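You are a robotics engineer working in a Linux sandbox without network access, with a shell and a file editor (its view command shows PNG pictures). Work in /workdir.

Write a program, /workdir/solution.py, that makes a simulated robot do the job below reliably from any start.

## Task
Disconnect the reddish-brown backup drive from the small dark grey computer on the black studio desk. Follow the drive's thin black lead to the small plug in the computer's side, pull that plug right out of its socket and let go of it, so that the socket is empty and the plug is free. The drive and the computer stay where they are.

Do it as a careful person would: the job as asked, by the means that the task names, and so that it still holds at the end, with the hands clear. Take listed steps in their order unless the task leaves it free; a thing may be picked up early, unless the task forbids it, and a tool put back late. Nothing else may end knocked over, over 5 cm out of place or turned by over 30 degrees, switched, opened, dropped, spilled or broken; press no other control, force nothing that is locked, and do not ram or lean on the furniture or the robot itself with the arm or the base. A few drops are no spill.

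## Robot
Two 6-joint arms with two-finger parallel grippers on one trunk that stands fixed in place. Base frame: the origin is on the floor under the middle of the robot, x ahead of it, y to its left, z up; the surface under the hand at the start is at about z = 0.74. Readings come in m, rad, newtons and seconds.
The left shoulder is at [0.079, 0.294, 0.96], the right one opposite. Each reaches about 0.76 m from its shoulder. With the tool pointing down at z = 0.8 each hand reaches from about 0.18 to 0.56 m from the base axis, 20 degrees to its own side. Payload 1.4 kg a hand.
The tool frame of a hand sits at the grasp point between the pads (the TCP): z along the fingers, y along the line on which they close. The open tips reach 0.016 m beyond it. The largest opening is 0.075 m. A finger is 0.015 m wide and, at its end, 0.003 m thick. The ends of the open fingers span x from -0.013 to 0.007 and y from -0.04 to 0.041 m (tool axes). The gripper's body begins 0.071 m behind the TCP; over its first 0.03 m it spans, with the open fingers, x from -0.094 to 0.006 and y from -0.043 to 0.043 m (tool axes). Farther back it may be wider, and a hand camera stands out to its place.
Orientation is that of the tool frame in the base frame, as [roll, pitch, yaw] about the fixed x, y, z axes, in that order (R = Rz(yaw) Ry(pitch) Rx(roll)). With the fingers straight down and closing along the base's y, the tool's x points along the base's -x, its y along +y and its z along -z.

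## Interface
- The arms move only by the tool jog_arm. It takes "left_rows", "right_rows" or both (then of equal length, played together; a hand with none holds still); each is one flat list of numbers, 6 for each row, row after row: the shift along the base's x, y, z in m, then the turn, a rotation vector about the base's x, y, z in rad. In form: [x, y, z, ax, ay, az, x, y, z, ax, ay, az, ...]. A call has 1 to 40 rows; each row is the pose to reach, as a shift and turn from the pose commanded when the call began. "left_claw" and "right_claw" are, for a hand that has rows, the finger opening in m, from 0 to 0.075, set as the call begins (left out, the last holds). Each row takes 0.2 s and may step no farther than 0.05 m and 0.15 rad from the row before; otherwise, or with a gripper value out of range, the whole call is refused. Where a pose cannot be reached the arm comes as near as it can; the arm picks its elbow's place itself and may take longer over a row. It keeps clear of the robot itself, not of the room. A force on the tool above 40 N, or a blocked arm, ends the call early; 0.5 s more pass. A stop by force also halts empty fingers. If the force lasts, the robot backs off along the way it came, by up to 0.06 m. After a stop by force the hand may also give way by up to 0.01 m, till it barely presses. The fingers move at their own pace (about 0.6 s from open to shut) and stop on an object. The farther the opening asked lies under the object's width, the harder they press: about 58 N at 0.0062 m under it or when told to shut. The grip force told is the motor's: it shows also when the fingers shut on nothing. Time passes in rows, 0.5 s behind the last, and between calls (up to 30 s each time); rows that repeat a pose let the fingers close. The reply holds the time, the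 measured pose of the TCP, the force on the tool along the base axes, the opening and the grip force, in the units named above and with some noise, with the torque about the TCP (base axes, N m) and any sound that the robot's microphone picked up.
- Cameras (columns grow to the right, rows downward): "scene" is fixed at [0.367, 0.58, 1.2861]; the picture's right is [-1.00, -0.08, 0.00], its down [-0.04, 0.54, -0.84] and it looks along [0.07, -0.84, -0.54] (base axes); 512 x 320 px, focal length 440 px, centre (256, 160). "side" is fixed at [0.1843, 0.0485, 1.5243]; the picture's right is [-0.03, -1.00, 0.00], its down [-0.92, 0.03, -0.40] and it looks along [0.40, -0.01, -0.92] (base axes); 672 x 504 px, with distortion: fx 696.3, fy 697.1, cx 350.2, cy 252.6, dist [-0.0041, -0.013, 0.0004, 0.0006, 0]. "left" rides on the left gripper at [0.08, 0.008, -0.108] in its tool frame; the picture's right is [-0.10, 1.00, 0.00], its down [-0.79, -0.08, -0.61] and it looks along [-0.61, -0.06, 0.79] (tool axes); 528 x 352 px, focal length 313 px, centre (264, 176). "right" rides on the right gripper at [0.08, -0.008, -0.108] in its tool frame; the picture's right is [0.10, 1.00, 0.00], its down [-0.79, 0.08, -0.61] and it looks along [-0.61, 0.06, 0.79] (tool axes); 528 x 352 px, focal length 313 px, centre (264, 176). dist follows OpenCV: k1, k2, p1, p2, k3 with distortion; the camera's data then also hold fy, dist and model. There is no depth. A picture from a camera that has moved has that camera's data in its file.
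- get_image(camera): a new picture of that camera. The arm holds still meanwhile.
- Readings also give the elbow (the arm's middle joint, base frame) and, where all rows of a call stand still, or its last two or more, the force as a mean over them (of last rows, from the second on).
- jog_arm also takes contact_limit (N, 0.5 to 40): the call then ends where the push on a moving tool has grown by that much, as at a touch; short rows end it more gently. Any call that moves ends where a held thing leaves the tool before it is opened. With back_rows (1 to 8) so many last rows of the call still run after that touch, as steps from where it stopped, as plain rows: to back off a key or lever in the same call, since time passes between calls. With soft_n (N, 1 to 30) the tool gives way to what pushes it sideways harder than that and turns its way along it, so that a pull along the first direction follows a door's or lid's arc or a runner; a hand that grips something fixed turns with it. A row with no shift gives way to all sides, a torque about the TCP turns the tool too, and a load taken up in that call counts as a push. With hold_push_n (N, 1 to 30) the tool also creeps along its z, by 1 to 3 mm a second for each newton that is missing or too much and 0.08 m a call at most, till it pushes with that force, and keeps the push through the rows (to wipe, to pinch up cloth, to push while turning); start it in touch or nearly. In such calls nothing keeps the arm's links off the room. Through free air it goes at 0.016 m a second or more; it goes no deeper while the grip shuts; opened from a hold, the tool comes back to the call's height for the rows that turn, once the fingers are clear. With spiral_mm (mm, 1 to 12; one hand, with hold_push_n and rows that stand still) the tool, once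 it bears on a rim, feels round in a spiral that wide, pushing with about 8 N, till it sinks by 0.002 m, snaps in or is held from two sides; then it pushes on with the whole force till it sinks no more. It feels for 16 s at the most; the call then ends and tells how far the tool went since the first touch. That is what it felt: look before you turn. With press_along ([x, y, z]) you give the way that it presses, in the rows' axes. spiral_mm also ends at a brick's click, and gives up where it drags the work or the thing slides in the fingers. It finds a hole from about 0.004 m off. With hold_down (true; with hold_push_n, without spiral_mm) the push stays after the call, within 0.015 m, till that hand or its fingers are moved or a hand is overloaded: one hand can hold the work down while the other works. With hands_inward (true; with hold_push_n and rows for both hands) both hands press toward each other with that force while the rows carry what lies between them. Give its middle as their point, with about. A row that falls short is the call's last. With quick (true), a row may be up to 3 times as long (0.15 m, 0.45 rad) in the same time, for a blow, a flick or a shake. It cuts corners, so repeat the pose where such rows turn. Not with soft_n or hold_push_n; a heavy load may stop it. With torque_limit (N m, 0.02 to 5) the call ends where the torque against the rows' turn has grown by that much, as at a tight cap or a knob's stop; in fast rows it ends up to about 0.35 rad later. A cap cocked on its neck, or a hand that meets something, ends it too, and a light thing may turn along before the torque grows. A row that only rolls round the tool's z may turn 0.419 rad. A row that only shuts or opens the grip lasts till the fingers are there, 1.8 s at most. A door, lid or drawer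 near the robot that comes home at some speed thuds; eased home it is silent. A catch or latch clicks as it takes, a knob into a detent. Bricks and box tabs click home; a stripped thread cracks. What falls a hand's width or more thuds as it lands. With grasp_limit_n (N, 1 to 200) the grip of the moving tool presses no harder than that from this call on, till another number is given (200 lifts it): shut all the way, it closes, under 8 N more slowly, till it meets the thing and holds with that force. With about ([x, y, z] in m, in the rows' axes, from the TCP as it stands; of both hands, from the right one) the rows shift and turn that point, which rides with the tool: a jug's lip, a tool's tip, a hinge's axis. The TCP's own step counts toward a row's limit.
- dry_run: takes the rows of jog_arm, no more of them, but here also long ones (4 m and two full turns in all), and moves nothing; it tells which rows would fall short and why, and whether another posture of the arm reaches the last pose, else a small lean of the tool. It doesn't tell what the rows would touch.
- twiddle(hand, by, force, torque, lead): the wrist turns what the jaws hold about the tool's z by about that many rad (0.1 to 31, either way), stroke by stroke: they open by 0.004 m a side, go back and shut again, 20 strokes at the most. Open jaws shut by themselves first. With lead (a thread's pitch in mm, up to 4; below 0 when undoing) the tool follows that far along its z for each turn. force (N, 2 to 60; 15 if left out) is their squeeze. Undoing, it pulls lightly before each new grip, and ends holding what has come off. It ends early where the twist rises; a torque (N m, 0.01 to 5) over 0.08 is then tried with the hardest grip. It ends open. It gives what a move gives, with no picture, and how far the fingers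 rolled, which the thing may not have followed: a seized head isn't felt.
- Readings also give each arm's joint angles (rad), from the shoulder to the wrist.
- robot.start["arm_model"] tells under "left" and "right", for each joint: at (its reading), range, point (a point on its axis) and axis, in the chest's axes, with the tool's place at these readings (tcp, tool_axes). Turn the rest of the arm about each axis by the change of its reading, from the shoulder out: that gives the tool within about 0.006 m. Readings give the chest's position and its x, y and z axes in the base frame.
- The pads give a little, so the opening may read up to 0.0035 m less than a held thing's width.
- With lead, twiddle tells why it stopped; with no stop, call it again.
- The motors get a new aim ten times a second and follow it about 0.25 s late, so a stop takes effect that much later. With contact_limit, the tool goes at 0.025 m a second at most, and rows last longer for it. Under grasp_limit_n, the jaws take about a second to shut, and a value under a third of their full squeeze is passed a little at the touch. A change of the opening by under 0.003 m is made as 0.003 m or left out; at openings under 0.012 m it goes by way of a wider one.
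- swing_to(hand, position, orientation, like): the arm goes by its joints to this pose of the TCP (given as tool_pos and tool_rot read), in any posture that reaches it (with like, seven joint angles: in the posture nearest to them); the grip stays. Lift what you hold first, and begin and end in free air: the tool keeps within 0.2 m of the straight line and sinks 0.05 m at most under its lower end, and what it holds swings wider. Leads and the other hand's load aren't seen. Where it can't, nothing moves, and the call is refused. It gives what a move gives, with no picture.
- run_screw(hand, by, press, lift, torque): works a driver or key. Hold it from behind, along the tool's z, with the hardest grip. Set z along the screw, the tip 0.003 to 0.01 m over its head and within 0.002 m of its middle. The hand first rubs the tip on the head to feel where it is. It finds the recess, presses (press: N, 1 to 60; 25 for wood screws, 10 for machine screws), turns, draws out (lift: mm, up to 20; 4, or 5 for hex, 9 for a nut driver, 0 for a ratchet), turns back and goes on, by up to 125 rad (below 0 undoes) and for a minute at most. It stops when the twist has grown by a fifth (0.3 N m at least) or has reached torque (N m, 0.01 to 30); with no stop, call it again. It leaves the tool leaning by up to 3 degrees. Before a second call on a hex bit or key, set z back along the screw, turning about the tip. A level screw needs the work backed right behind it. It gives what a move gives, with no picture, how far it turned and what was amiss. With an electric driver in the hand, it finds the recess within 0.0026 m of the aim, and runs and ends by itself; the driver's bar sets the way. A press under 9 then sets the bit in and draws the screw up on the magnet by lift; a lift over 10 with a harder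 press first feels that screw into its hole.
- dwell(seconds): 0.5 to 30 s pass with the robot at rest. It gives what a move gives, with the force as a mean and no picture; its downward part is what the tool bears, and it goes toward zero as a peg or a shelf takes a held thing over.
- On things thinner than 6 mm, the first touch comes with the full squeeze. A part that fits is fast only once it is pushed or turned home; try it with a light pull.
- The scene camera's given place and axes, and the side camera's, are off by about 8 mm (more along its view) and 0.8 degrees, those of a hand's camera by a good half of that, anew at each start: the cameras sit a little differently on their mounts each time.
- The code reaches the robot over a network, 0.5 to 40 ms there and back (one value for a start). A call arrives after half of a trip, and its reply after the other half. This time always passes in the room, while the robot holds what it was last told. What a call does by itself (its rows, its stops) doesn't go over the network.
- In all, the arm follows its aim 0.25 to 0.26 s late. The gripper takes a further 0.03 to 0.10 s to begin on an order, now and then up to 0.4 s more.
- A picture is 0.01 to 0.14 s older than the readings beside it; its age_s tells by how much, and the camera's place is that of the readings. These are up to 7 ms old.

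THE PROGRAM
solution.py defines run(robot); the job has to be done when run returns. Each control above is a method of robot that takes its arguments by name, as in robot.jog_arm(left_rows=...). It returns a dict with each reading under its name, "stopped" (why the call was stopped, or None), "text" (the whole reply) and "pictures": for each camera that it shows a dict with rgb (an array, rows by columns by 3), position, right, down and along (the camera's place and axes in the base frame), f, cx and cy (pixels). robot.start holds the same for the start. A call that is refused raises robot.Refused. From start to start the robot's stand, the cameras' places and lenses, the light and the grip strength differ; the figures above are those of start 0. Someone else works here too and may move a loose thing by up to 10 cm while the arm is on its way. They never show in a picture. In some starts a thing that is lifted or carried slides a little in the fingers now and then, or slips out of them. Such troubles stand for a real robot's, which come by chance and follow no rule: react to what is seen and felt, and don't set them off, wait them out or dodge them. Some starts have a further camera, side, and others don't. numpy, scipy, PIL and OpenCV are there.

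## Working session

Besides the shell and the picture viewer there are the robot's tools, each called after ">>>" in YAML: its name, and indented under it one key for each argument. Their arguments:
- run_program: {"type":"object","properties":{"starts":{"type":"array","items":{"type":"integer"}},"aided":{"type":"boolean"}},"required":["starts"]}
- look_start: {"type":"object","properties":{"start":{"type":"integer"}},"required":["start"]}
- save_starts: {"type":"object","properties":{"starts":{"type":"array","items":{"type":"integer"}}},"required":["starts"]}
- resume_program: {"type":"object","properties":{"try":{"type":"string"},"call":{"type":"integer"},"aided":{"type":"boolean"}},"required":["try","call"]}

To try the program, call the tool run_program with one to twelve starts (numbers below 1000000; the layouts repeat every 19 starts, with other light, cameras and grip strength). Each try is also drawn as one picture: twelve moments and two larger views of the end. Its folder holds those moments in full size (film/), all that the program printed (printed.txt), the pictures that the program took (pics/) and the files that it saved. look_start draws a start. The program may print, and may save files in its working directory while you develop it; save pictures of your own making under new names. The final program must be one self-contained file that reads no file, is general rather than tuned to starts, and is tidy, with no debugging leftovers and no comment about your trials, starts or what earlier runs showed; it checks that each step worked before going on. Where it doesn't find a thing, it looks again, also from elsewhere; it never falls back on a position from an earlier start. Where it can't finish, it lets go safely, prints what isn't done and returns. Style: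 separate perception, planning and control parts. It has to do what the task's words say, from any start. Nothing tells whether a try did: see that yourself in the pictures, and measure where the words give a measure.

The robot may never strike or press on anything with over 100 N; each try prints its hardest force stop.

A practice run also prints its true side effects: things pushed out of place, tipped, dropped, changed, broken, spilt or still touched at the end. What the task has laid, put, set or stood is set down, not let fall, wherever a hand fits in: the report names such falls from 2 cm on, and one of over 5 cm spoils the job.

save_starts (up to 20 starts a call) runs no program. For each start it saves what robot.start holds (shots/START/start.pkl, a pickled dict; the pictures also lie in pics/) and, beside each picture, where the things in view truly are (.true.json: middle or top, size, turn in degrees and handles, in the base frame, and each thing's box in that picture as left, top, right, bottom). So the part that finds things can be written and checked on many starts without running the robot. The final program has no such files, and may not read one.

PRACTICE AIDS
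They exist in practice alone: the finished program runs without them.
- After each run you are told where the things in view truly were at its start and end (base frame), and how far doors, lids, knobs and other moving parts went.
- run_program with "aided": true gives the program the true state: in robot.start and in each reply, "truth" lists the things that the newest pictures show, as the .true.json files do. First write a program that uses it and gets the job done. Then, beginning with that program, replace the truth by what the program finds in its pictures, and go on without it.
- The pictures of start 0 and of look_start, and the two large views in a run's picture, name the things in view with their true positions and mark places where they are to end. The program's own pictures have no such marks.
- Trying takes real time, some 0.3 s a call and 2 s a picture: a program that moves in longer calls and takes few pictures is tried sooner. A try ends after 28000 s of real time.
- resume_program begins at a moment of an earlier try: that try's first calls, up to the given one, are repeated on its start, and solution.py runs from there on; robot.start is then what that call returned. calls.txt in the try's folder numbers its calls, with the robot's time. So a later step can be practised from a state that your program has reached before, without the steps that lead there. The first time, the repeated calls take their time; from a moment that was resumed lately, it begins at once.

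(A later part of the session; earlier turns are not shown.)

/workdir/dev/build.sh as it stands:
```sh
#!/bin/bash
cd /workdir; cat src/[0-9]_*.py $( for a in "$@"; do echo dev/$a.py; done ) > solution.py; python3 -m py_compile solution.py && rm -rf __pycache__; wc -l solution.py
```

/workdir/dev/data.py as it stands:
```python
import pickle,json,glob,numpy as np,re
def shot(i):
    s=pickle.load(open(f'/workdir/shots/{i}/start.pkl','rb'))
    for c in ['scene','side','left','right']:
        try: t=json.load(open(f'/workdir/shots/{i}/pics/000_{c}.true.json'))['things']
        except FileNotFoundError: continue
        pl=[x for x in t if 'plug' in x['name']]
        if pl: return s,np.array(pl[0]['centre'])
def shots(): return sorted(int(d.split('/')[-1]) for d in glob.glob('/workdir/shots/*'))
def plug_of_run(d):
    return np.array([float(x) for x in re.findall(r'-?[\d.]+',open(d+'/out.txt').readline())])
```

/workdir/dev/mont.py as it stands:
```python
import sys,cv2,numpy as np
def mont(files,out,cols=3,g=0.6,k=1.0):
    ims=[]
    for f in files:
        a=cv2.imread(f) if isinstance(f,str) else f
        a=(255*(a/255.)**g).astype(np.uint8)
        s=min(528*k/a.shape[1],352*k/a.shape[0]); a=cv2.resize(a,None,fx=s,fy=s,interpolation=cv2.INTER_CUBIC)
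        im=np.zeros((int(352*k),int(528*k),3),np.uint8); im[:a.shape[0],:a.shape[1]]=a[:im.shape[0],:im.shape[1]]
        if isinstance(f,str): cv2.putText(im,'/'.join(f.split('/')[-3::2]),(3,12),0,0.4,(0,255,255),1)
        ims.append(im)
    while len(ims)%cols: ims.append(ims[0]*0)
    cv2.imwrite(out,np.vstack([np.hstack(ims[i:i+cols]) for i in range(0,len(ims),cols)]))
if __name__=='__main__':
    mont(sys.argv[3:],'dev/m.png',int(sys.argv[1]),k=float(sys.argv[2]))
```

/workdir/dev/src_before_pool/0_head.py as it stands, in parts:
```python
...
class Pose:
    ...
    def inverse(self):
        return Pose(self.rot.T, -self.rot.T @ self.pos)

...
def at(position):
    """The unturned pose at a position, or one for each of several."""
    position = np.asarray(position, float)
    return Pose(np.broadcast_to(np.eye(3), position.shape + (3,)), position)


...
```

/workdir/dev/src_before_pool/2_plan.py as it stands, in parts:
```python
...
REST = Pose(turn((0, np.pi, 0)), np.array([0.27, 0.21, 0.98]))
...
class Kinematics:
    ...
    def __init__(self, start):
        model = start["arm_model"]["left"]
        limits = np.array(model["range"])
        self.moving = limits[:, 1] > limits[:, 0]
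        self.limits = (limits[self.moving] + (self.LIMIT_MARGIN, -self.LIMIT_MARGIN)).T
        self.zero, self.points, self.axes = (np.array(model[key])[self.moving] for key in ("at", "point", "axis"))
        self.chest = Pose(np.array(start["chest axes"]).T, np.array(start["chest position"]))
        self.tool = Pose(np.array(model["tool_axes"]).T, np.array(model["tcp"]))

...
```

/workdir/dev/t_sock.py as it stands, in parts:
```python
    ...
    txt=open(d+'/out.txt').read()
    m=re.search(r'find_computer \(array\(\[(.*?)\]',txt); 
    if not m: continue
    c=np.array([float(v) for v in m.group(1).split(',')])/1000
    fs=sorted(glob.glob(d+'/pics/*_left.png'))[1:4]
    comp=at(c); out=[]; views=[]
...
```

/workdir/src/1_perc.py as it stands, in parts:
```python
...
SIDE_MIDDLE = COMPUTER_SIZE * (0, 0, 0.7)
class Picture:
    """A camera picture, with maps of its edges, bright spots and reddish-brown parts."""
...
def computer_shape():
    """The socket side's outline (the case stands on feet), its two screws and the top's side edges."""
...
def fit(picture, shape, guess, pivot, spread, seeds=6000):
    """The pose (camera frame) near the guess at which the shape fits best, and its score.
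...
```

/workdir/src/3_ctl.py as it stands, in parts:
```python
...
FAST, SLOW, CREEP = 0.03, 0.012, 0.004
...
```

```bash
cd /workdir; for s in 102 104; do echo "#### $s"; sed -n '/== pull/,$p' runs/012_start$s/out.txt | grep -v '^     fit' | cut -c1-200; done; echo; head -24 runs/012_start107/out.txt | cut -c1-200
```

```text
#### 102
== pull
   jog [0.2 7.  0. ] 23.5 hand [-34.4  24.4  59.2] lean 35 close [-0.4 -0.1] strain [-1.2  4.4  0. ] F [-4.7, 1.7, 1.2] op 0.0152 j5,7 0.597 1.977
   jog [0.2 7.  0. ] 24.6 hand [-34.2  25.2  59.3] lean 36 close [-0.5 -0.3] strain [-1.3 10.6 -0.1] F [5.4, -4.8, 0.1] op 0.0152 j5,7 0.588 1.974
   jog [0.2 7.  0. ] 25.7 hand [-34.   25.4  59.3] lean 36 close [-0.2 -0.5] strain [-1.2 17.4 -0.1] F [5.7, -6.9, -0.4] op 0.0152 j5,7 0.579 1.97
   jog [0.2 7.  0. ] 26.8 hand [-33.9  26.5  59.2] lean 37 close [-0.1 -1. ] strain [-1.1 23.3  0. ] F [9.5, -10.4, 0.0] op 0.0152 j5,7 0.557 1.967
   jog [0.2 7.  0. ] 27.9 hand [-27.5  46.3  60.9] lean 37 close [ 0.5 -2.6] strain [-7.9 10.7 -1.7] F [6.2, -2.8, 0.6] op 0.0152 j5,7 0.56 1.906
   SCORE tongue 0.53
   tongue True
== set_down
   jog [ 39.7  -4.  -37.2] 32.4 hand [ 7.1 42.4 32.2] lean 26 close [10.  -5.5] strain [ -2.8  11.7 -10.2] F [-3.3, 0.8, 2.9] op 0.0152 j5,7 1.093 1.7
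== let_go
   fingers 34.1 hand [ 4.2 46.2 25.2] lean 25 close [ 9.9 -4.3] strain [ -2.8  11.7 -10.2] F [-1.2, -0.2, 1.3] op 0.0363 j5,7 1.122 1.698
   jog [ 0.5 15.  70. ] 36.0 hand [-2.7 66.  72.3] lean 24 close [ 9.5 -1.6] strain [ 4.   6.7 12.7] F [1.0, -1.3, -2.4] op 0.0363 j5,7 1.297 1.676
== socket_is_empty
   jog [-26.   39.9  77.7] 38.0 hand [-25.3 105.2 153.7] lean 59 close [5.3 0.1] strain [-4.7 -0.  -3.7] F [7.7, 0.1, -2.3] op 0.0363 j5,7 0.908 1.646
   fingers 39.7 hand [-25.3 105.3 153.8] lean 59 close [5.3 0.1] strain [-4.7 -0.  -3.7] F [4.6, 0.1, -1.3] op 0.0749 j5,7 0.908 1.646
   SCORE side 0.68
   SIGHT 39.7 hand [-21.9 101.8 156.7] lean 58 close [4.9 0.5] strain [-4.7 -0.  -3.7] F [4.6, 0.1, -1.3] op 0.0749 j5,7 0.908 1.646
     plug_in_socket 0.02
     plug_in_socket 0.5
== withdraw
   jog [-274.2  146.    87.8] 44.0 hand [-299.4  238.5  251.2] lean -2 close [57.1  2.2] strain [-1.1  0.7 -6.7] F [5.3, -1.1, 1.7] op 0.0749 j5,7 1.351 0.326
#### 104
== pull
   jog [0.3 7.  0. ] 18.8 hand [-34.4  25.5  58.7] lean 36 close [-0.8 -0.7] strain [-1.1  4.3 -0.1] F [-3.1, -1.3, 0.9] op 0.0154 j5,7 0.742 1.911
   jog [0.3 7.  0. ] 19.9 hand [-34.2  26.   58.7] lean 36 close [-0.9 -0.8] strain [-1.  10.8 -0.1] F [-2.0, -2.4, 0.2] op 0.0154 j5,7 0.742 1.908
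   jog [0.3 7.  0. ] 21.1 hand [-34.4  26.8  58.7] lean 36 close [-0.8 -0.9] strain [-0.6 17.  -0.1] F [1.2, -7.0, -0.1] op 0.0154 j5,7 0.742 1.906
   jog [0.3 7.  0. ] 22.2 hand [-34.1  27.2  58.5] lean 36 close [-0.6 -1.2] strain [-0.6 23.6  0.1] F [5.0, -8.8, -0.9] op 0.0154 j5,7 0.733 1.899
   jog [0.3 7.  0. ] 23.3 hand [-34.   27.7  58.2] lean 36 close [-0.4 -1.5] strain [-0.4 30.1  0.4] F [2.5, -12.1, 1.0] op 0.0154 j5,7 0.728 1.894
   jog [0.3 7.  0. ] 24.5 hand [-34.2  28.3  58.3] lean 36 close [-0.2 -1.4] strain [ 0.1 36.5  0.3] F [3.0, -14.0, 1.0] op 0.0154 j5,7 0.728 1.888
   jog [0.3 7.  0. ] 25.6 hand [-34.2  29.   58. ] lean 37 close [-0.1 -1.5] strain [ 0.3 42.8  0.6] F [1.9, -14.4, -0.4] op 0.0154 j5,7 0.726 1.885
   jog [0.3 7.  0. ] 26.7 hand [-23.1  62.3  70.2] lean 39 close [ 0.7 -5.2] strain [-11.9  16.9 -11.6] F [5.9, -4.0, 1.5] op 0.0154 j5,7 0.744 1.775
   SCORE tongue 0.54
   tongue True
== set_down
   jog [ 38.6 -26.4 -36.6] 31.3 hand [-4.  52.7  6.8] lean 24 close [ 8.  -2.8] strain [ 8.1  0.9 15.2] F [10.1, -2.6, -3.8] op 0.0154 j5,7 1.161 1.693
== let_go
   fingers 33.0 hand [13.6 48.8 23.7] lean 25 close [ 7.9 -7.5] strain [ 8.1  0.9 15.2] F [-0.6, 0.0, 1.7] op 0.0361 j5,7 1.133 1.695
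   jog [ 0.6 15.  70. ] 35.0 hand [ 1.7 65.8 90.3] lean 24 close [ 7.9 -4.9] strain [19.8 -1.6 18.6] F [-6.0, 0.3, 2.8] op 0.0363 j5,7 1.344 1.665
== socket_is_empty
   jog [-30.   40.5  59.7] 37.0 hand [-28.6 107.3 148.3] lean 58 close [6.2 0.1] strain [-1.5 -2.3  1.7] F [-1.0, -0.4, 1.1] op 0.0363 j5,7 1.529 1.382
   fingers 38.7 hand [-29.  107.3 143.1] lean 59 close [6.3 0.6] strain [-1.5 -2.3  1.7] F [5.1, 0.7, -0.7] op 0.075 j5,7 1.546 1.379
   SCORE side 0.69
   SIGHT 38.7 hand [-38.2 106.1 137.2] lean 56 close [8.5 0.9] strain [-1.5 -2.3  1.7] F [5.1, 0.7, -0.7] op 0.075 j5,7 1.546 1.379
     plug_in_socket 0.04
     plug_in_socket 0.44
== withdraw
   jog [-281.3   84.5  104.6] 40.3 hand [-67.6 112.  148.2] lean 51 close [15.8 -4.5] strain [-252.2   77.3   93.6] F [1.6, -0.4, -1.3] op 0.075 j5,7 1.517 1.19
== withdraw
   jog [-252.2   77.3   93.6] 43.8 hand [-323.4  179.2  240.9] lean -1 close [57.3  1.3] strain [ 0.5 -0.7  0.9] F [2.8, -1.0, 0.0] op 0.075 j5,7 1.306 0.356

== locate
     fit 0.14
     fit 0.24
     find_computer (array([346.6, 147.5, 740. ]), array([-142. , -132.9]), 0.24)
   SCORE computer 0.24
== withdraw
   jog [-37.6  77.4  -2.2] 2.3 hand [270.7 210.3 979.3] lean -0 close [57.3  0.5] strain [-0.7 -0.3  0.7] F [2.8, -2.6, 1.7] op 0.075 j5,7 1.316 0.342
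== locate
     fit 0.28
     fit 0.34
     find_computer (array([578.6, -31.8, 740. ]), array([ 31.1, -83.3]), 0.34)
   SCORE computer 0.34
== find_plug
   jog [ 277.5 -137.2  -89.3] 6.9 hand [-30.1 107.4 155. ] lean 59 close [ 5.5 -0.9] strain [ 0.1 -2.4 -5. ] F [-7.4, 0.4, 1.6] op 0.075 j5,7 1.023 1.623
     fit 0.76
     fit 0.67
   SCORE side 0.67
   SIGHT 6.9 hand [-24.3 109.  157.3] lean 56 close [ 5.7 -1.3] strain [ 0.1 -2.4 -5. ] F [-7.4, 0.4, 1.6] op 0.075 j5,7 1.023 1.623
     find_socket (array([-35.,   0.,  49.]), 0.61)
   SCORE plug 0.61
== approach
   fingers 9.3 hand [-24.2 109.  157.4] lean 56 close [ 5.7 -1.3] strain [ 0.1 -2.4 -5. ] F [-1.3, 0.7, 1.2] op 0.036 j5,7 1.021 1.625
   jog [-10.6 -47.1 -38.4] 11.3 hand [-37.5  60.6 108.4] lean 46 close [0.1 1.4] strain [ 2.5  1.4 10.6] F [6.6, 0.2, -0.6] op 0.036 j5,7 0.656 1.941
   jog [ 2.5  1.4 10.6] 12.2 hand [-36.3  62.4 116.4] lean 45 close [-0.4  0.7] strain [ 3.7  1.1 13.1] F [-0.3, 0.3, -2.4] op 0.036 j5,7 0.67 1.943
```

```bash
cd /workdir; for s in runs/012_start1*; do python3 - $s <<'E'
import sys,re
t=open(sys.argv[1]+'/out.txt').read()
sc={}
for k,v in re.findall(r'SCORE (\w+) ([\d.]+)',t): sc.setdefault(k,[]).append(float(v))
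hand=lambda sec:re.search(r'hand (\[.*?\])',t[t.index(sec):]).group(1)
print(sys.argv[1][-3:],' '.join(f'{k}:{min(v)}' for k,v in sc.items()),re.findall(r'find_socket \(array\((\[.*?\])',t)[-1].replace(' ',''),re.findall(r'plug_in_socket (\S+)',t),'grip',hand('== grip'),'down',hand('== set_down'))
E
done
```

```text
100 computer:0.54 side:0.68 plug:0.56 tracking:0.37 tongue:0.54 [-36.,0.,50.] ['-0.01', '0.56'] grip [-35.3  23.4  57.9] down [ 6.8 43.7 30.5]
101 computer:0.44 side:0.66 plug:0.54 tracking:0.4 tongue:0.55 [-36.,0.,50.] ['0.07', '0.55'] grip [-35.3  22.4  56.3] down [ 6.2 43.2 32.5]
102 computer:0.53 side:0.64 plug:0.51 tracking:0.38 tongue:0.53 [-36.,0.,50.] ['0.02', '0.5'] grip [-35.8  21.7  59.2] down [ 7.1 42.4 32.2]
103 computer:0.54 side:0.7 plug:0.59 tracking:0.39 tongue:0.55 [-36.,0.,50.] ['0.06', '0.54'] grip [-35.7  21.6  55.5] down [ 5.7 45.4 41.1]
104 computer:0.55 side:0.65 plug:0.5 tracking:0.36 tongue:0.54 [-36.,0.,50.] ['0.04', '0.44'] grip [-35.7  22.8  58.6] down [-4.  52.7  6.8]
105 computer:0.5 side:0.68 plug:0.56 tracking:0.36 tongue:0.55 [-35.,0.,50.] ['0.05', '0.54'] grip [-34.7  21.3  56.3] down [ 7.2 43.5 33.5]
106 computer:0.5 side:0.67 plug:0.53 tracking:0.34 tongue:0.52 [-36.,0.,50.] ['-0.03', '0.54'] grip [-35.6  21.6  60.7] down [ 6.6 42.9 33.5]
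107 computer:0.24 side:0.67 plug:0.6 tracking:0.42 tongue:0.59 [-35.,0.,50.] ['0.08', '0.58'] grip [-34.4  22.7  58.6] down [ 9.9 46.2 32.1]
108 computer:0.56 side:0.7 plug:0.57 tracking:0.36 tongue:0.55 [-36.,0.,50.] ['0.06', '0.5'] grip [-35.6  22.6  60. ] down [ 7.5 45.3 33.8]
109 computer:0.51 side:0.68 plug:0.48 tracking:0.39 tongue:0.56 [-35.,0.,50.] ['0.02', '0.48'] grip [-34.2  22.1  58. ] down [10.4 45.4 40.1]
110 computer:0.49 side:0.67 plug:0.61 tracking:0.41 tongue:0.58 [-36.,0.,50.] ['0.08', '0.61'] grip [-34.7  23.8  58.5] down [ 8.5 44.7 32.4]
111 computer:0.53 side:0.67 plug:0.52 tracking:0.4 tongue:0.54 [-35.,0.,50.] ['0.07', '0.56'] grip [-34.6  20.7  57.7] down [10.  39.7 35.8]
```

```bash
cd /workdir; sed -n '1,/== grip/p' runs/012_start102/out.txt | grep -v '^     fit' | cut -c1-190; cat runs/012_start104/calls.txt | cut -c1-160 | tail -16; ls runs/012_start104/pics/*left.png runs/012_start104/film; f=($(ls runs/012_start104/pics/*left.png | tail -4)); g=($(ls runs/012_start101/pics/*left.png | tail -4)); python3 dev/mont.py 3 1.1 ${f[@]:0:3} ${g[@]:0:3}
```

```text
== locate
     find_computer (array([580. , -41.2, 740. ]), array([ 31.9, -73. ]), 0.53)
   SCORE computer 0.53
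== find_plug
   jog [ 197.1 -108.8  -67.1] 3.1 hand [-133.7  157.2  185.9] lean 28 close [ 41.4 -12.1] strain [102.3 -54.8 -35.9] F [-8.3, 1.0, -1.0] op 0.0749 j5,7 1.52 0.789
== withdraw
   jog [-180.4   90.6   54.1] 5.4 hand [-311.4  242.3  236.6] lean 0 close [57.2 -0.1] strain [-5.   0.9  3.4] F [1.6, 0.9, -0.9] op 0.0749 j5,7 1.319 0.347
== locate
     find_computer (array([579.4, -40.4, 740. ]), array([ 32.9, -73.6]), 0.53)
   SCORE computer 0.53
== find_plug
   jog [ 277.7 -143.7  -86.6] 10.0 hand [-32.4 107.7 149.5] lean 59 close [ 6.  -0.7] strain [ 2.3 -2.8  0.5] F [2.6, 1.2, 1.0] op 0.0749 j5,7 1.169 1.559
   SCORE side 0.64
   SIGHT 10.0 hand [-15.  107.9 154.3] lean 58 close [6.8 2.9] strain [ 2.3 -2.8  0.5] F [2.6, 1.2, 1.0] op 0.0749 j5,7 1.169 1.559
     find_socket (array([-36.,   0.,  50.]), 0.54)
   SCORE plug 0.54
== approach
   fingers 12.4 hand [-15.  108.  154.1] lean 58 close [6.9 3.1] strain [ 2.3 -2.8  0.5] F [3.1, 0.3, 1.2] op 0.0359 j5,7 1.169 1.559
   jog [-22.5 -45.3 -34.1] 14.3 hand [-36.6  60.5 114. ] lean 45 close [0.2 1.2] strain [0.6 1.5 6. ] F [6.0, -0.2, -2.1] op 0.0359 j5,7 0.611 1.897
   jog [0.6 1.5 6. ] 15.2 hand [-36.1  61.1 119.9] lean 45 close [0.  0.1] strain [0.8 2.4 6.1] F [2.3, 0.5, -0.8] op 0.0359 j5,7 0.602 1.897
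   SCORE tracking 0.59
   SIGHT 15.2 hand [-37.8  63.7 118. ] lean 46 close [0.2 0. ] strain [0.8 2.4 6.1] F [2.3, 0.5, -0.8] op 0.0359 j5,7 0.602 1.897
   jog [  0.9 -26.8 -34. ] 17.2 hand [-36.9  38.8  95.4] lean 38 close [ 0.  -1.2] strain [  0.8  -1.8 -11.4] F [-7.3, 2.7, 1.3] op 0.0359 j5,7 0.597 1.944
   jog [  0.8  -1.8 -11.4] 18.1 hand [-34.7  37.4  85.3] lean 38 close [ 0.1 -0.5] strain [ -0.5  -2.2 -12.7] F [-2.9, 1.9, 0.0] op 0.0359 j5,7 0.611 1.944
   SCORE tracking 0.4
   SIGHT 18.1 hand [-35.9  36.9  84.4] lean 38 close [ 0.1 -0.3] strain [ -0.5  -2.2 -12.7] F [-2.9, 1.9, 0.0] op 0.0359 j5,7 0.611 1.944
     find_socket (array([-36.,   0.,  50.]), 0.51)
   SCORE plug 0.51
== straddle
   jog [ -0.5 -13.9 -26.4] 20.1 hand [-36.   22.1  59.6] lean 35 close [-0.3  0.2] strain [ 0.1  0.9 -1.6] F [-4.2, 1.2, 1.7] op 0.0359 j5,7 0.6 1.979
   SCORE tracking 0.38
   SIGHT 20.1 hand [-37.4  21.8  59.2] lean 35 close [-0.2  0.2] strain [ 0.1  0.9 -1.6] F [-4.2, 1.2, 1.7] op 0.0359 j5,7 0.6 1.979
== grip
16 22.2 s jog_arm
17 23.3 s jog_arm
18 24.5 s jog_arm
19 25.6 s jog_arm
20 26.7 s jog_arm
21 26.8 s get_image
22 31.3 s jog_arm
23 31.3 s get_image
24 33.0 s jog_arm
25 33.1 s get_image
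26 35.0 s jog_arm
27 37.0 s jog_arm
28 38.7 s jog_arm
29 38.7 s get_image
30 40.3 s jog_arm
31 43.8 s jog_arm
runs/012_start104/pics/000_left.png
runs/012_start104/pics/002_left.png
runs/012_start104/pics/007_left.png
runs/012_start104/pics/011_left.png
runs/012_start104/pics/013_left.png
runs/012_start104/pics/025_left.png
runs/012_start104/pics/028_left.png
runs/012_start104/pics/030_left.png
runs/012_start104/pics/035_left.png

runs/012_start104/film:
00_0s.png
01_7s.png
02_7s.png
03_13s.png
04_19s.png
05_24s.png
06_24s.png
07_31s.png
08_37s.png
09_44s.png
10_44s.png
11_44s.png
```

View /workdir/dev/m.png

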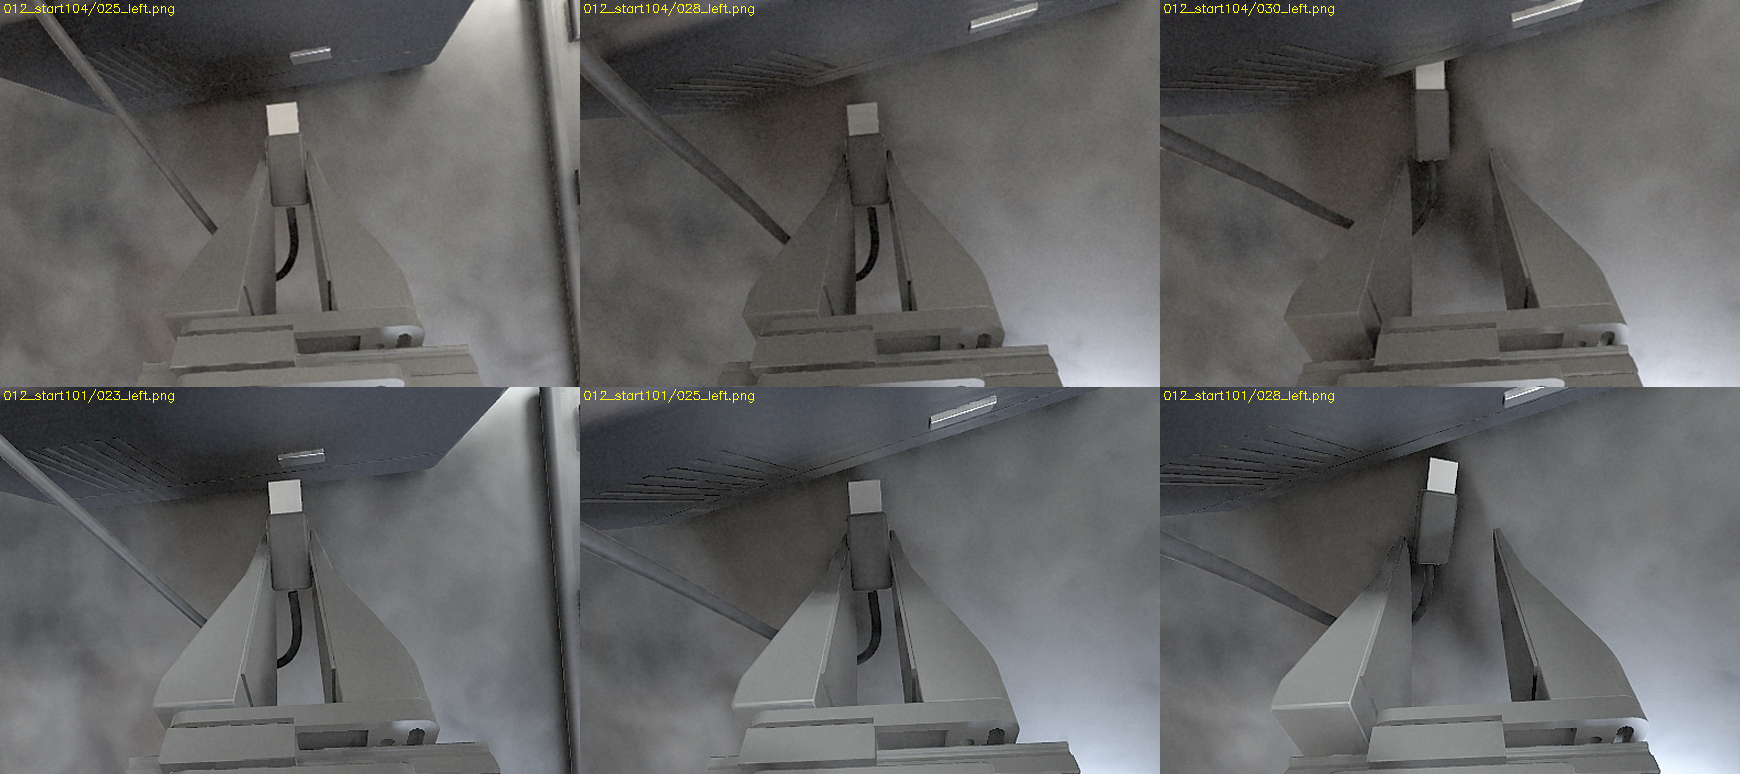

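```bash
cd /workdir/dev; cat > t_dip.py <<'E'
from lib import *; import json,re,os
from PIL import Image
def load(f):
    d=json.load(open(f[:-4]+'.json')); d['rgb']=np.array(Image.open(f).convert('RGB')); return d
for d in ['../runs/012_start104','../runs/012_start101','../runs/012_start103']:
    txt=open(d+'/out.txt').read()
    c=np.array([float(v) for v in re.search(r'find_computer \(array\(\[(.*?)\]',txt).group(1).split(',')])/1000
    comp=at(c)
    for k,f in enumerate(sorted(glob.glob(d+'/pics/*_left.png'))[1:]):
        data=load(f); pic=Picture(data)
        pose,sc=fit(pic,computer_shape(),pic.camera.inverse()@comp,SIDE_MIDDLE,np.array([.025,.025,.02,.07,.07,.07]) if k==0 else np.repeat([0.008,0.03],3),20000)
        if k<4: comp=pic.camera@pose
        print(f[8:],'age',data['age_s'],'cam by reading',(comp.inverse()@pic.camera).pos*1000,'by picture',pose.inverse().pos*1000,'%.2f'%sc, 'along',np.round(np.array(data['along'])*100))
s,_=shot(0); print(s['arm_model']['left']['range'])
E
python3 t_dip.py; cd ..; python3 dev/mont.py 2 1.2 $(ls runs/012_start107/pics/*_s[ci]*.png | head -4)
```

```text
012_start104/pics/002_left.png age 0.031 cam by reading [-60.1 153.9 281.2] by picture [-60.1 153.9 281.2] 0.66 along [  1. -37. -93.]
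012_start104/pics/007_left.png age 0.023 cam by reading [-42.5  90.8 258.4] by picture [-42.5  90.8 258.4] 0.63 along [  1. -17. -98.]
012_start104/pics/011_left.png age 0.035 cam by reading [-42.   43.6 227.6] by picture [-42.   43.6 227.6] 0.42 along [   2.   -3. -100.]
012_start104/pics/013_left.png age 0.038 cam by reading [-44.6  24.6 210.8] by picture [-44.6  24.6 210.8] 0.35 along [   2.    3. -100.]
012_start104/pics/025_left.png age 0.044 cam by reading [-40.6  71.5 222.8] by picture [-54.4  51.6 228.5] 0.22 along [ 10.  -3. -99.]
012_start104/pics/028_left.png age 0.035 cam by reading [-17.6  27.3 157.5] by picture [-10.4  17.5 166.2] 0.08 along [ 10.  23. -97.]
012_start104/pics/030_left.png age 0.041 cam by reading [-11.5  25.2 172.7] by picture [ -8.7  24.9 172.6] 0.07 along [ 17.  21. -96.]
012_start104/pics/035_left.png age 0.044 cam by reading [-27.8 159.6 288.1] by picture [-38.  156.5 268.4] 0.68 along [ -6. -36. -93.]
012_start101/pics/002_left.png age 0.099 cam by reading [-26.4 158.4 281.6] by picture [-26.4 158.4 281.6] 0.67 along [  3. -38. -92.]
012_start101/pics/007_left.png age 0.119 cam by reading [-45.5  86.5 244.1] by picture [-45.5  86.5 244.1] 0.58 along [  7. -11. -99.]
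012_start101/pics/011_left.png age 0.127 cam by reading [-37.6  44.7 217.8] by picture [-37.6  44.7 217.8] 0.40 along [   9.    1. -100.]
012_start101/pics/014_left.png age 0.104 cam by reading [-39.5  27.2 201.4] by picture [-39.5  27.2 201.4] 0.36 along [ 10.   6. -99.]
012_start101/pics/023_left.png age 0.115 cam by reading [-38.9  56.2 201.7] by picture [-26.8  47.1 216.4] 0.29 along [ 15.   2. -99.]
012_start101/pics/025_left.png age 0.105 cam by reading [-13.   30.5 171.9] by picture [-14.6  27.  175.9] 0.12 along [ 21.  20. -96.]
012_start101/pics/028_left.png age 0.106 cam by reading [-13.7  31.6 166.2] by picture [ -4.5  31.7 168.3] 0.09 along [ 21.  23. -95.]
012_start101/pics/033_left.png age 0.106 cam by reading [-31.6 169.7 284.7] by picture [-32.  159.9 276. ] 0.66 along [  7. -35. -93.]
012_start103/pics/002_left.png age 0.025 cam by reading [-48.2 150.7 281.3] by picture [-48.2 150.7 281.3] 0.72 along [  3. -37. -93.]
012_start103/pics/006_left.png age 0.024 cam by reading [-46.8  86.6 249.4] by picture [-46.8  86.6 249.4] 0.64 along [  1. -14. -99.]
012_start103/pics/010_left.png age 0.026 cam by reading [-42.3  44.6 219.6] by picture [-42.3  44.6 219.6] 0.44 along [   3.    1. -100.]
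012_start103/pics/018_left.png age 0.028 cam by reading [-46.2  22.2 193.1] by picture [-46.2  22.2 193.1] 0.33 along [   3.    7. -100.]
012_start103/pics/027_left.png age 0.03 cam by reading [-42.   60.8 206.5] by picture [-47.9  60.3 207.7] 0.20 along [  10.    2. -100.]
012_start103/pics/030_left.png age 0.036 cam by reading [-15.3  27.3 175.4] by picture [  5.2  29.8 188. ] 0.17 along [ 14.  20. -97.]
012_start103/pics/032_left.png age 0.031 cam by reading [-15.7  27.7 170.6] by picture [-12.6  27.8 168.2] 0.09 along [ 13.  22. -97.]
012_start103/pics/037_left.png age 0.035 cam by reading [-31.3 163.1 277.7] by picture [-35.3 159.9 279.5] 0.70 along [  2. -34. -94.]
[[-2.58309, 3.01942], [-1.53589, 2.05949], [0.0, 0.0], [0.03491, 3.05433], [-1.53589, 1.53589], [0.03491, 3.10669], [-2.05949, 2.05949]]
```

View /workdir/dev/m.png

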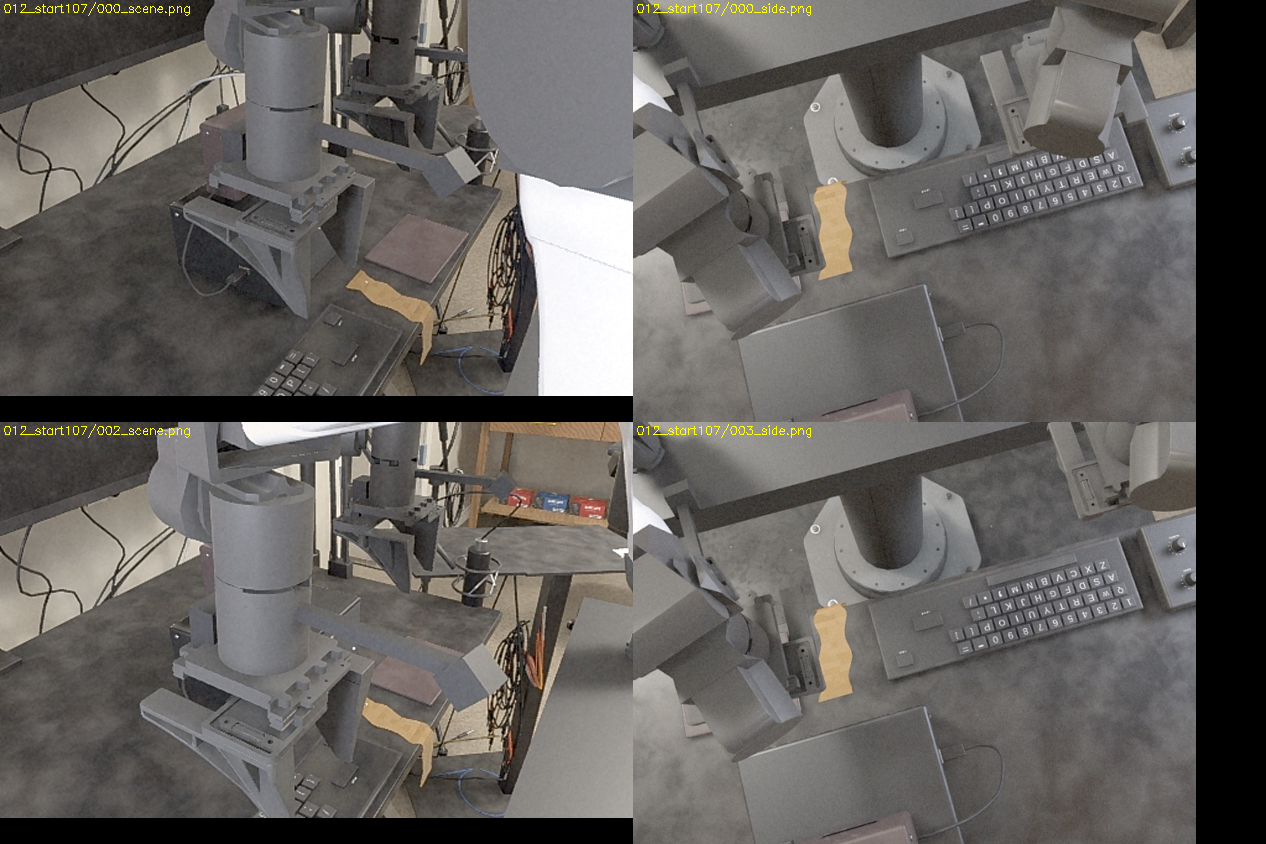

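```bash
cd /workdir
cat > solution.py <<'E'
import time
def run(robot):
    def show(r): print(r['time_s'], r['left_tool_pos'], r['left_wrist_force'], r['left_joint angles'])
    print(robot.start['text'][:600])
    show(robot.start)
    for k in range(8):
        time.sleep(0.06)
        show(robot.get_image(camera='left'))
    show(robot.dwell(seconds=0.5))
    robot.get_image(camera='scene'); robot.get_image(camera='side')
    show(robot.dwell(seconds=0.5))
E
```

```text
(no output)
```

>>> resume_program:
  try: "012_start104"
  call: 22

```text
start 104: the program crashed; ended at 31 s after 1 calls; force stops 0; side effects: disk plug is still touched; disk lead is still touched; picture: runs/013_start104/film.png
truly, at the start (base frame, m): backup drive plug middle [0.535, 0.032, 0.79], turned 81.0 degrees; space bar middle [0.325, 0.21, 0.753], slid to -0.0 (shut 0.0, open 0.003); typing key b middle [0.346, 0.221, 0.753], slid to -0.0 (shut 0.0, open 0.002); typing key n middle [0.346, 0.199, 0.753], slid to -0.0 (shut 0.0, open 0.002); typing key v middle [0.346, 0.242, 0.753], slid to -0.0 (shut 0.0, open 0.002); typing key h middle [0.366, 0.205, 0.753], slid to -0.0 (shut 0.0, open 0.002); typing key m middle [0.346, 0.178, 0.753], slid to -0.0 (shut 0.0, open 0.002); typing key g middle [0.366, 0.227, 0.753], slid to -0.0 (shut 0.0, open 0.002); typing key j middle [0.366, 0.184, 0.753], slid to -0.0 (shut 0.0, open 0.002); typing key f middle [0.366, 0.248, 0.753], slid to -0.0 (shut 0.0, open 0.002); typing key c middle [0.346, 0.264, 0.753], slid to -0.0 (shut 0.0, open 0.002); typing key y middle [0.386, 0.211, 0.753], slid to -0.0 (shut 0.0, open 0.002); typing key comma middle [0.346, 0.156, 0.753], slid to -0.0 (shut 0.0, open 0.002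); typing key u middle [0.386, 0.19, 0.753], slid to -0.0 (shut 0.0, open 0.002); typing key t middle [0.386, 0.233, 0.753], slid to -0.0 (shut 0.0, open 0.002); typing key k middle [0.366, 0.162, 0.753], slid to -0.0 (shut 0.0, open 0.002)
truly, at the end (base frame, m): backup drive plug middle [0.59, 0.056, 0.768], turned -130.0 degrees; backup drive lead middle [0.61, 0.05, 0.816]; computer middle [0.57, -0.1, 0.797], turned -90.0 degrees; trackpad middle [0.368, -0.225, 0.744], turned -93.0 degrees; typing key equals sign middle [0.406, 0.088, 0.753], slid to -0.0 (shut 0.0, open 0.002); typing key hyphen-minus middle [0.406, 0.11, 0.753], slid to -0.0 (shut 0.0, open 0.002); typing key zero middle [0.406, 0.131, 0.753], slid to -0.0 (shut 0.0, open 0.002); lock key middle [0.4, 0.005, 0.753], slid to -0.0 (shut 0.0, open 0.003); typing key right square bracket middle [0.386, 0.082, 0.753], slid to -0.0 (shut 0.0, open 0.002); typing key nine middle [0.406, 0.153, 0.753], slid to -0.0 (shut 0.0, open 0.002); typing key left square bracket middle [0.386, 0.104, 0.753], slid to -0.0 (shut 0.0, open 0.002); typing key p middle [0.386, 0.125, 0.753], slid to -0.0 (shut 0.0, open 0.002); typing key eight middle [0.406, 0.174, 0.753], slid to -0.0 (shut 0.0, open 0.002); typing key o middle [0.386, 0.147, 0.753], slid to -0.0 (shut 0.0, open 0.002); typing key seven middle [0.406, 0.196, 0.753], slid to -0.0 (shut 0.0, open 0.002); backup drive middle [0.61, -0.12, 0.912], turned -90.0 degrees
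truly, parts that move: space bar slides from 0 (shut) to 3 (open) mm: -0 at the start, -0 to -0 on the way, -0 at the end; typing key b slides from 0 (shut) to 2 (open) mm: -0 at the start, -0 to -0 on the way, -0 at the end; typing key n slides from 0 (shut) to 2 (open) mm: -0 at the start, -0 to -0 on the way, -0 at the end; typing key v slides from 0 (shut) to 2 (open) mm: -0 at the start, -0 to -0 on the way, -0 at the end; typing key h slides from 0 (shut) to 2 (open) mm: -0 at the start, -0 to -0 on the way, -0 at the end; typing key m slides from 0 (shut) to 2 (open) mm: -0 at the start, -0 to -0 on the way, -0 at the end; typing key g slides from 0 (shut) to 2 (open) mm: -0 at the start, -0 to -0 on the way, -0 at the end; typing key j slides from 0 (shut) to 2 (open) mm: -0 at the start, -0 to -0 on the way, -0 at the end
time_s: 31.3
left_tool_pos: [0.5739, 0.0697, 0.7392]
left_tool_rot: [-3.128, -0.417, -1.697]
left_wrist_force: [8.6, -1.5, -3.0]
left_wrist_torque: [-0.03, 0.08, 0.0]
left_opening: 0.0154
left_gripper_force: 59.6
left_joint angles: [0.23, 1.517, 0.0, 0.401, 1.161, 1.157, 1.693]
left_elbow: [0.3361, 0.2349, 0.9739]
right_tool_pos: [0.3773, -0.1171, 0.9012]
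right_tool_rot: [3.131, 0.003, -3.142]
right_wrist_force: [0.3, -0.4, 0.0]
right_wrist_torque: [0.0, 0.01, -0.01]
right_opening: 0.075
right_gripper_force: 0.1
right_joint angles: [0.466, 0.538, 0.0, 1.456, 1.141, 1.564, 0.466]
right_elbow: [
31.3 [0.5739, 0.0697, 0.7392] [8.6, -1.5, -3.0] [0.23, 1.517, 0.0, 0.401, 1.161, 1.157, 1.693]
Traceback (most recent call last):
  File "solution.py", line 8, in run
    show(robot.get_image(camera='left'))
    ~~~~^^^^^^^^^^^^^^^^^^^^^^^^^^^^^^^^
  File "solution.py", line 3, in show
    def show(r): print(r['time_s'], r['left_tool_pos'], r['left_wrist_force'], r['left_joint angles'])
                       ~^^^^^^^^^^
KeyError: 'time_s'
```

>>> save_starts:
  starts: [100,101,102,103,104,105,106,107,108,109,110,111,200,201,202,203,204,205,206,207]

```text
shots/100: start.pkl, pics/000_scene.true.json, pics/000_right.true.json, pics/000_left.true.json, pics/000_side.true.json
shots/101: start.pkl, pics/000_scene.true.json, pics/000_right.true.json, pics/000_left.true.json, pics/000_side.true.json
shots/102: start.pkl, pics/000_scene.true.json, pics/000_right.true.json, pics/000_left.true.json, pics/000_side.true.json
shots/103: start.pkl, pics/000_scene.true.json, pics/000_right.true.json, pics/000_left.true.json, pics/000_side.true.json
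shots/104: start.pkl, pics/000_scene.true.json, pics/000_right.true.json, pics/000_left.true.json, pics/000_side.true.json
shots/105: start.pkl, pics/000_scene.true.json, pics/000_right.true.json, pics/000_left.true.json, pics/000_side.true.json
shots/106: start.pkl, pics/000_scene.true.json, pics/000_right.true.json, pics/000_left.true.json, pics/000_side.true.json
shots/107: start.pkl, pics/000_scene.true.json, pics/000_right.true.json, pics/000_left.true.json, pics/000_side.true.json
shots/108: start.pkl, pics/000_scene.true.json, pics/000_right.true.json, pics/000_left.true.json, pics/000_side.true.json
shots/109: start.pkl, pics/000_scene.true.json, pics/000_right.true.json, pics/000_left.true.json, pics/000_side.true.json
shots/110: start.pkl, pics/000_scene.true.json, pics/000_right.true.json, pics/000_left.true.json, pics/000_side.true.json
shots/111: start.pkl, pics/000_scene.true.json, pics/000_right.true.json, pics/000_left.true.json, pics/000_side.true.json
shots/200: start.pkl, pics/000_scene.true.json, pics/000_right.true.json, pics/000_left.true.json, pics/000_side.true.json
shots/201: start.pkl, pics/000_scene.true.json, pics/000_right.true.json, pics/000_left.true.json, pics/000_side.true.json
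shots/202: start.pkl, pics/000_scene.true.json, pics/000_right.true.json, pics/000_left.true.json, pics/000_side.true.json
shots/203: start.pkl, pics/000_scene.true.json, pics/000_right.true.json, pics/000_left.true.json, pics/000_side.true.json
shots/204: start.pkl, pics/000_scene.true.json, pics/000_right.true.json, pics/000_left.true.json, pics/000_side.true.json
shots/205: start.pkl, pics/000_scene.true.json, pics/000_right.true.json, pics/000_left.true.json, pics/000_side.true.json
shots/206: start.pkl, pics/000_scene.true.json, pics/000_right.true.json, pics/000_left.true.json, pics/000_side.true.json
shots/207: start.pkl, pics/000_scene.true.json, pics/000_right.true.json, pics/000_left.true.json, pics/000_side.true.json
```

```bash
cd /workdir; dev/build.sh; cd dev; cat t_coarse.py; python3 - <<'E'
from lib import *
np.set_printoptions(precision=2)
for i in shots():
    s,P=shot(i); p=s['pictures']
    print(i,P[:2],'L',np.round(s['left_tool_pos'],2),'scene',np.array(p['scene']['position']),'side',np.array(p['side']['position']) if 'side' in p else None)
E
```

```text
713 solution.py
from lib import *; import time
for i in shots():
    s,P=shot(i); T=truecomp(P); t0=time.time()
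    pics=[Picture(s['pictures'][c]) for c in ('scene','side') if c in s['pictures']]
    d,ds=find_drive(pics); d1,ds1=find_drive(pics[:1]); D=P[:2]+(0.075,-0.152)
    o=f'{i} drive {(d-D)*1000} {ds:.2f} | {(d1-D)*1000} {ds1:.2f}'
    for p,dd in zip(pics,(d1,d)):
        c,sc=find_computer(p,dd); e=T.step_to(c); o+=f' || {e[:3]*1000} {np.degrees(e[5]):.1f} s={sc:.2f}'
    print(o,f'{time.time()-t0:.1f}s')
0 [0.54 0.03] L [0.34 0.21 0.99] scene [0.37 0.58 1.29] side [0.18 0.05 1.52]
1 [ 0.54 -0.02] L [0.36 0.17 0.96] scene [0.5  0.52 1.3 ] side [ 0.2  -0.04  1.5 ]
2 [ 0.48 -0.02] L [0.32 0.09 0.95] scene [0.28 0.51 1.23] side [ 0.28 -0.03  1.53]
3 [0.54 0.03] L [0.3  0.15 1.  ] scene [0.15 0.5  1.23] side [ 0.19 -0.03  1.51]
4 [ 0.54 -0.02] L [0.37 0.14 0.9 ] scene [0.57 0.47 1.29] side [ 0.37 -0.05  1.53]
5 [ 0.48 -0.02] L [0.3  0.15 0.98] scene [0.3  0.5  1.28] side [0.05 0.03 1.85]
6 [0.54 0.03] L [0.37 0.15 0.9 ] scene [0.76 0.25 1.38] side [0.17 0.02 1.85]
7 [ 0.54 -0.02] L [0.36 0.17 0.93] scene [0.7  0.3  1.39] side [ 0.22 -0.16  1.51]
8 [ 0.48 -0.02] L [0.3  0.14 0.97] scene [0.24 0.47 1.28] side [0.13 0.04 1.85]
9 [0.54 0.03] L [0.34 0.2  0.96] scene [0.73 0.32 1.41] side [0.03 0.07 1.84]
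10 [ 0.54 -0.02] L [0.3  0.14 0.97] scene [0.62 0.33 1.4 ] side [ 0.25 -0.05  1.88]
11 [ 0.48 -0.02] L [0.38 0.12 0.9 ] scene [0.59 0.41 1.28] side [ 0.15 -0.    1.49]
12 [ 0.54 -0.02] L [0.39 0.17 0.9 ] scene [0.54 0.51 1.3 ] side [ 0.18 -0.    1.5 ]
13 [ 0.48 -0.02] L [0.26 0.08 1.  ] scene [0.29 0.38 1.38] side [ 0.25 -0.05  1.88]
14 [ 0.48 -0.02] L [0.36 0.15 0.9 ] scene [0.53 0.39 1.34] side [ 0.02 -0.04  1.82]
15 [ 0.48 -0.02] L [0.3  0.15 0.99] scene [0.22 0.51 1.27] side [ 0.21 -0.04  1.52]
16 [ 0.48 -0.02] L [0.26 0.09 1.  ] scene [0.71 0.25 1.36] side [-0.03 -0.06  1.8 ]
17 [ 0.48 -0.02] L [0.31 0.11 0.96] scene [0.53 0.42 1.27] side [ 0.16 -0.09  1.5 ]
18 [ 0.48 -0.02] L [0.36 0.16 0.94] scene [0.58 0.5  1.24] side [0.21 0.02 1.52]
19 [0.54 0.03] L [0.3  0.14 0.96] scene [0.11 0.68 1.57] side [0.17 0.03 1.5 ]
20 [ 0.54 -0.02] L [0.26 0.08 1.01] scene [0.09 0.39 1.29] side [0.5  0.01 1.54]
21 [ 0.48 -0.02] L [0.31 0.14 0.98] scene [0.27 0.53 1.24] side [ 0.27 -0.    1.53]
22 [0.54 0.03] L [0.28 0.18 1.  ] scene [0.18 0.53 1.26] side [ 0.24 -0.01  1.54]
23 [ 0.54 -0.02] L [0.37 0.13 0.92] scene [0.52 0.46 1.28] side [ 0.23 -0.01  1.5 ]
24 [ 0.48 -0.02] L [0.37 0.15 0.94] scene [0.69 0.18 1.43] side [-0.01 -0.09  1.82]
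25 [0.54 0.03] L [0.29 0.16 0.98] scene [0.05 0.8  1.39] side [0.2  0.07 1.51]
26 [ 0.54 -0.02] L [0.3  0.15 0.97] scene [0.25 0.53 1.25] side [ 0.34 -0.01  1.57]
27 [ 0.48 -0.02] L [0.31 0.13 1.  ] scene [0.22 0.47 1.26] side [ 0.31 -0.11  1.53]
28 [0.54 0.03] L [0.4  0.17 0.9 ] scene [0.74 0.2  1.43] side [0.02 0.05 1.82]
29 [ 0.54 -0.02] L [0.37 0.13 0.92] scene [0.41 0.5  1.22] side [ 0.22 -0.15  1.49]
30 [ 0.48 -0.02] L [0.3  0.15 0.97] scene [0.67 0.26 1.39] side [ 0.18 -0.17  1.5 ]
31 [ 0.54 -0.02] L [0.26 0.07 1.01] scene [0.53 0.52 1.22] side [ 0.24 -0.05  1.53]
32 [ 0.48 -0.02] L [0.31 0.13 0.96] scene [0.44 0.45 1.32] side [ 0.15 -0.04  1.5 ]
33 [ 0.48 -0.02] L [0.32 0.1  0.97] scene [0.31 0.45 1.32] side [0.02 0.01 1.82]
34 [ 0.48 -0.02] L [0.4  0.16 0.9 ] scene [0.71 0.22 1.39] side [ 0.18 -0.01  1.51]
35 [ 0.48 -0.02] L [0.31 0.12 1.  ] scene [0.29 0.48 1.27] side [ 0.15 -0.06  1.86]
36 [ 0.48 -0.02] L [0.36 0.15 0.95] scene [0.67 0.3  1.36] side [ 0.18 -0.14  1.49]
37 [ 0.48 -0.02] L [0.37 0.14 0.93] scene [0.54 0.34 1.38] side [ 0.15 -0.14  1.48]
38 [0.54 0.03] L [0.35 0.19 0.9 ] scene [0.67 0.31 1.42] side [0.18 0.04 1.86]
39 [ 0.54 -0.02] L [0.32 0.11 0.97] scene [0.08 0.68 1.48] side [0.19 0.02 1.5 ]
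100 [ 0.48 -0.02] L [0.37 0.14 0.93] scene [0.69 0.24 1.39] side [ 0.16 -0.02  1.5 ]
101 [0.54 0.03] L [0.34 0.2  0.96] scene [0.28 0.59 1.21] side [0.16 0.19 1.84]
102 [ 0.54 -0.02] L [0.36 0.17 0.96] scene [0.48 0.55 1.28] side [ 0.31 -0.04  1.55]
103 [ 0.48 -0.02] L [0.36 0.17 0.94] scene [0.67 0.27 1.38] side [ 0.28 -0.16  1.52]
104 [0.54 0.03] L [0.33 0.21 0.92] scene [0.72 0.31 1.4 ] side [0.18 0.12 1.86]
105 [ 0.54 -0.02] L [0.26 0.08 0.99] scene [0.24 0.47 1.25] side [ 0.62 -0.02  1.52]
106 [ 0.48 -0.02] L [0.26 0.07 0.99] scene [0.16 0.46 1.21] side [ 0.29 -0.05  1.53]
107 [ 0.54 -0.02] L [0.31 0.13 0.98] scene [0.13 0.43 1.26] side [ 0.51 -0.04  1.55]
108 [ 0.48 -0.02] L [0.36 0.17 0.92] scene [0.54 0.48 1.29] side [ 0.18 -0.06  1.51]
109 [ 0.48 -0.02] L [0.36 0.15 0.94] scene [0.69 0.21 1.42] side [ 0.16 -0.15  1.51]
110 [ 0.48 -0.02] L [0.31 0.13 0.97] scene [0.26 0.48 1.26] side [ 0.27 -0.06  1.52]
111 [ 0.48 -0.02] L [0.26 0.08 0.99] scene [0.3  0.36 1.4 ] side [0.12 0.03 2.26]
200 [ 0.54 -0.02] L [0.3  0.14 0.98] scene [0.31 0.46 1.33] side [ 0.34 -0.06  1.89]
201 [ 0.48 -0.02] L [0.36 0.17 0.96] scene [0.71 0.27 1.36] side [0.26 0.01 1.89]
202 [ 0.54 -0.02] L [0.37 0.13 0.9 ] scene [0.49 0.46 1.35] side [0.05 0.09 1.84]
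203 [ 0.48 -0.02] L [0.32 0.11 0.94] scene [0.69 0.15 1.42] side [ 0.1  -0.01  1.85]
204 [ 0.48 -0.02] L [0.26 0.09 1.  ] scene [0.71 0.21 1.38] side [ 0.13 -0.02  2.26]
205 [ 0.48 -0.02] L [0.37 0.15 0.9 ] scene [0.46 0.83 1.43] side [0.3  0.05 1.53]
206 [ 0.48 -0.02] L [0.31 0.12 0.99] scene [0.72 0.11 1.4 ] side [0.19 0.05 1.87]
207 [ 0.48 -0.02] L [0.3  0.14 1.01] scene [ 0.72 -0.14  1.4 ] side [0.14 0.05 1.86]
```

```bash
cd /workdir; python3 dev/mont.py 4 0.8 $(for i in 107 104 106 207; do for c in scene side left right; do echo shots/$i/pics/000_$c.png; done; done)
```

```text
(no output)
```

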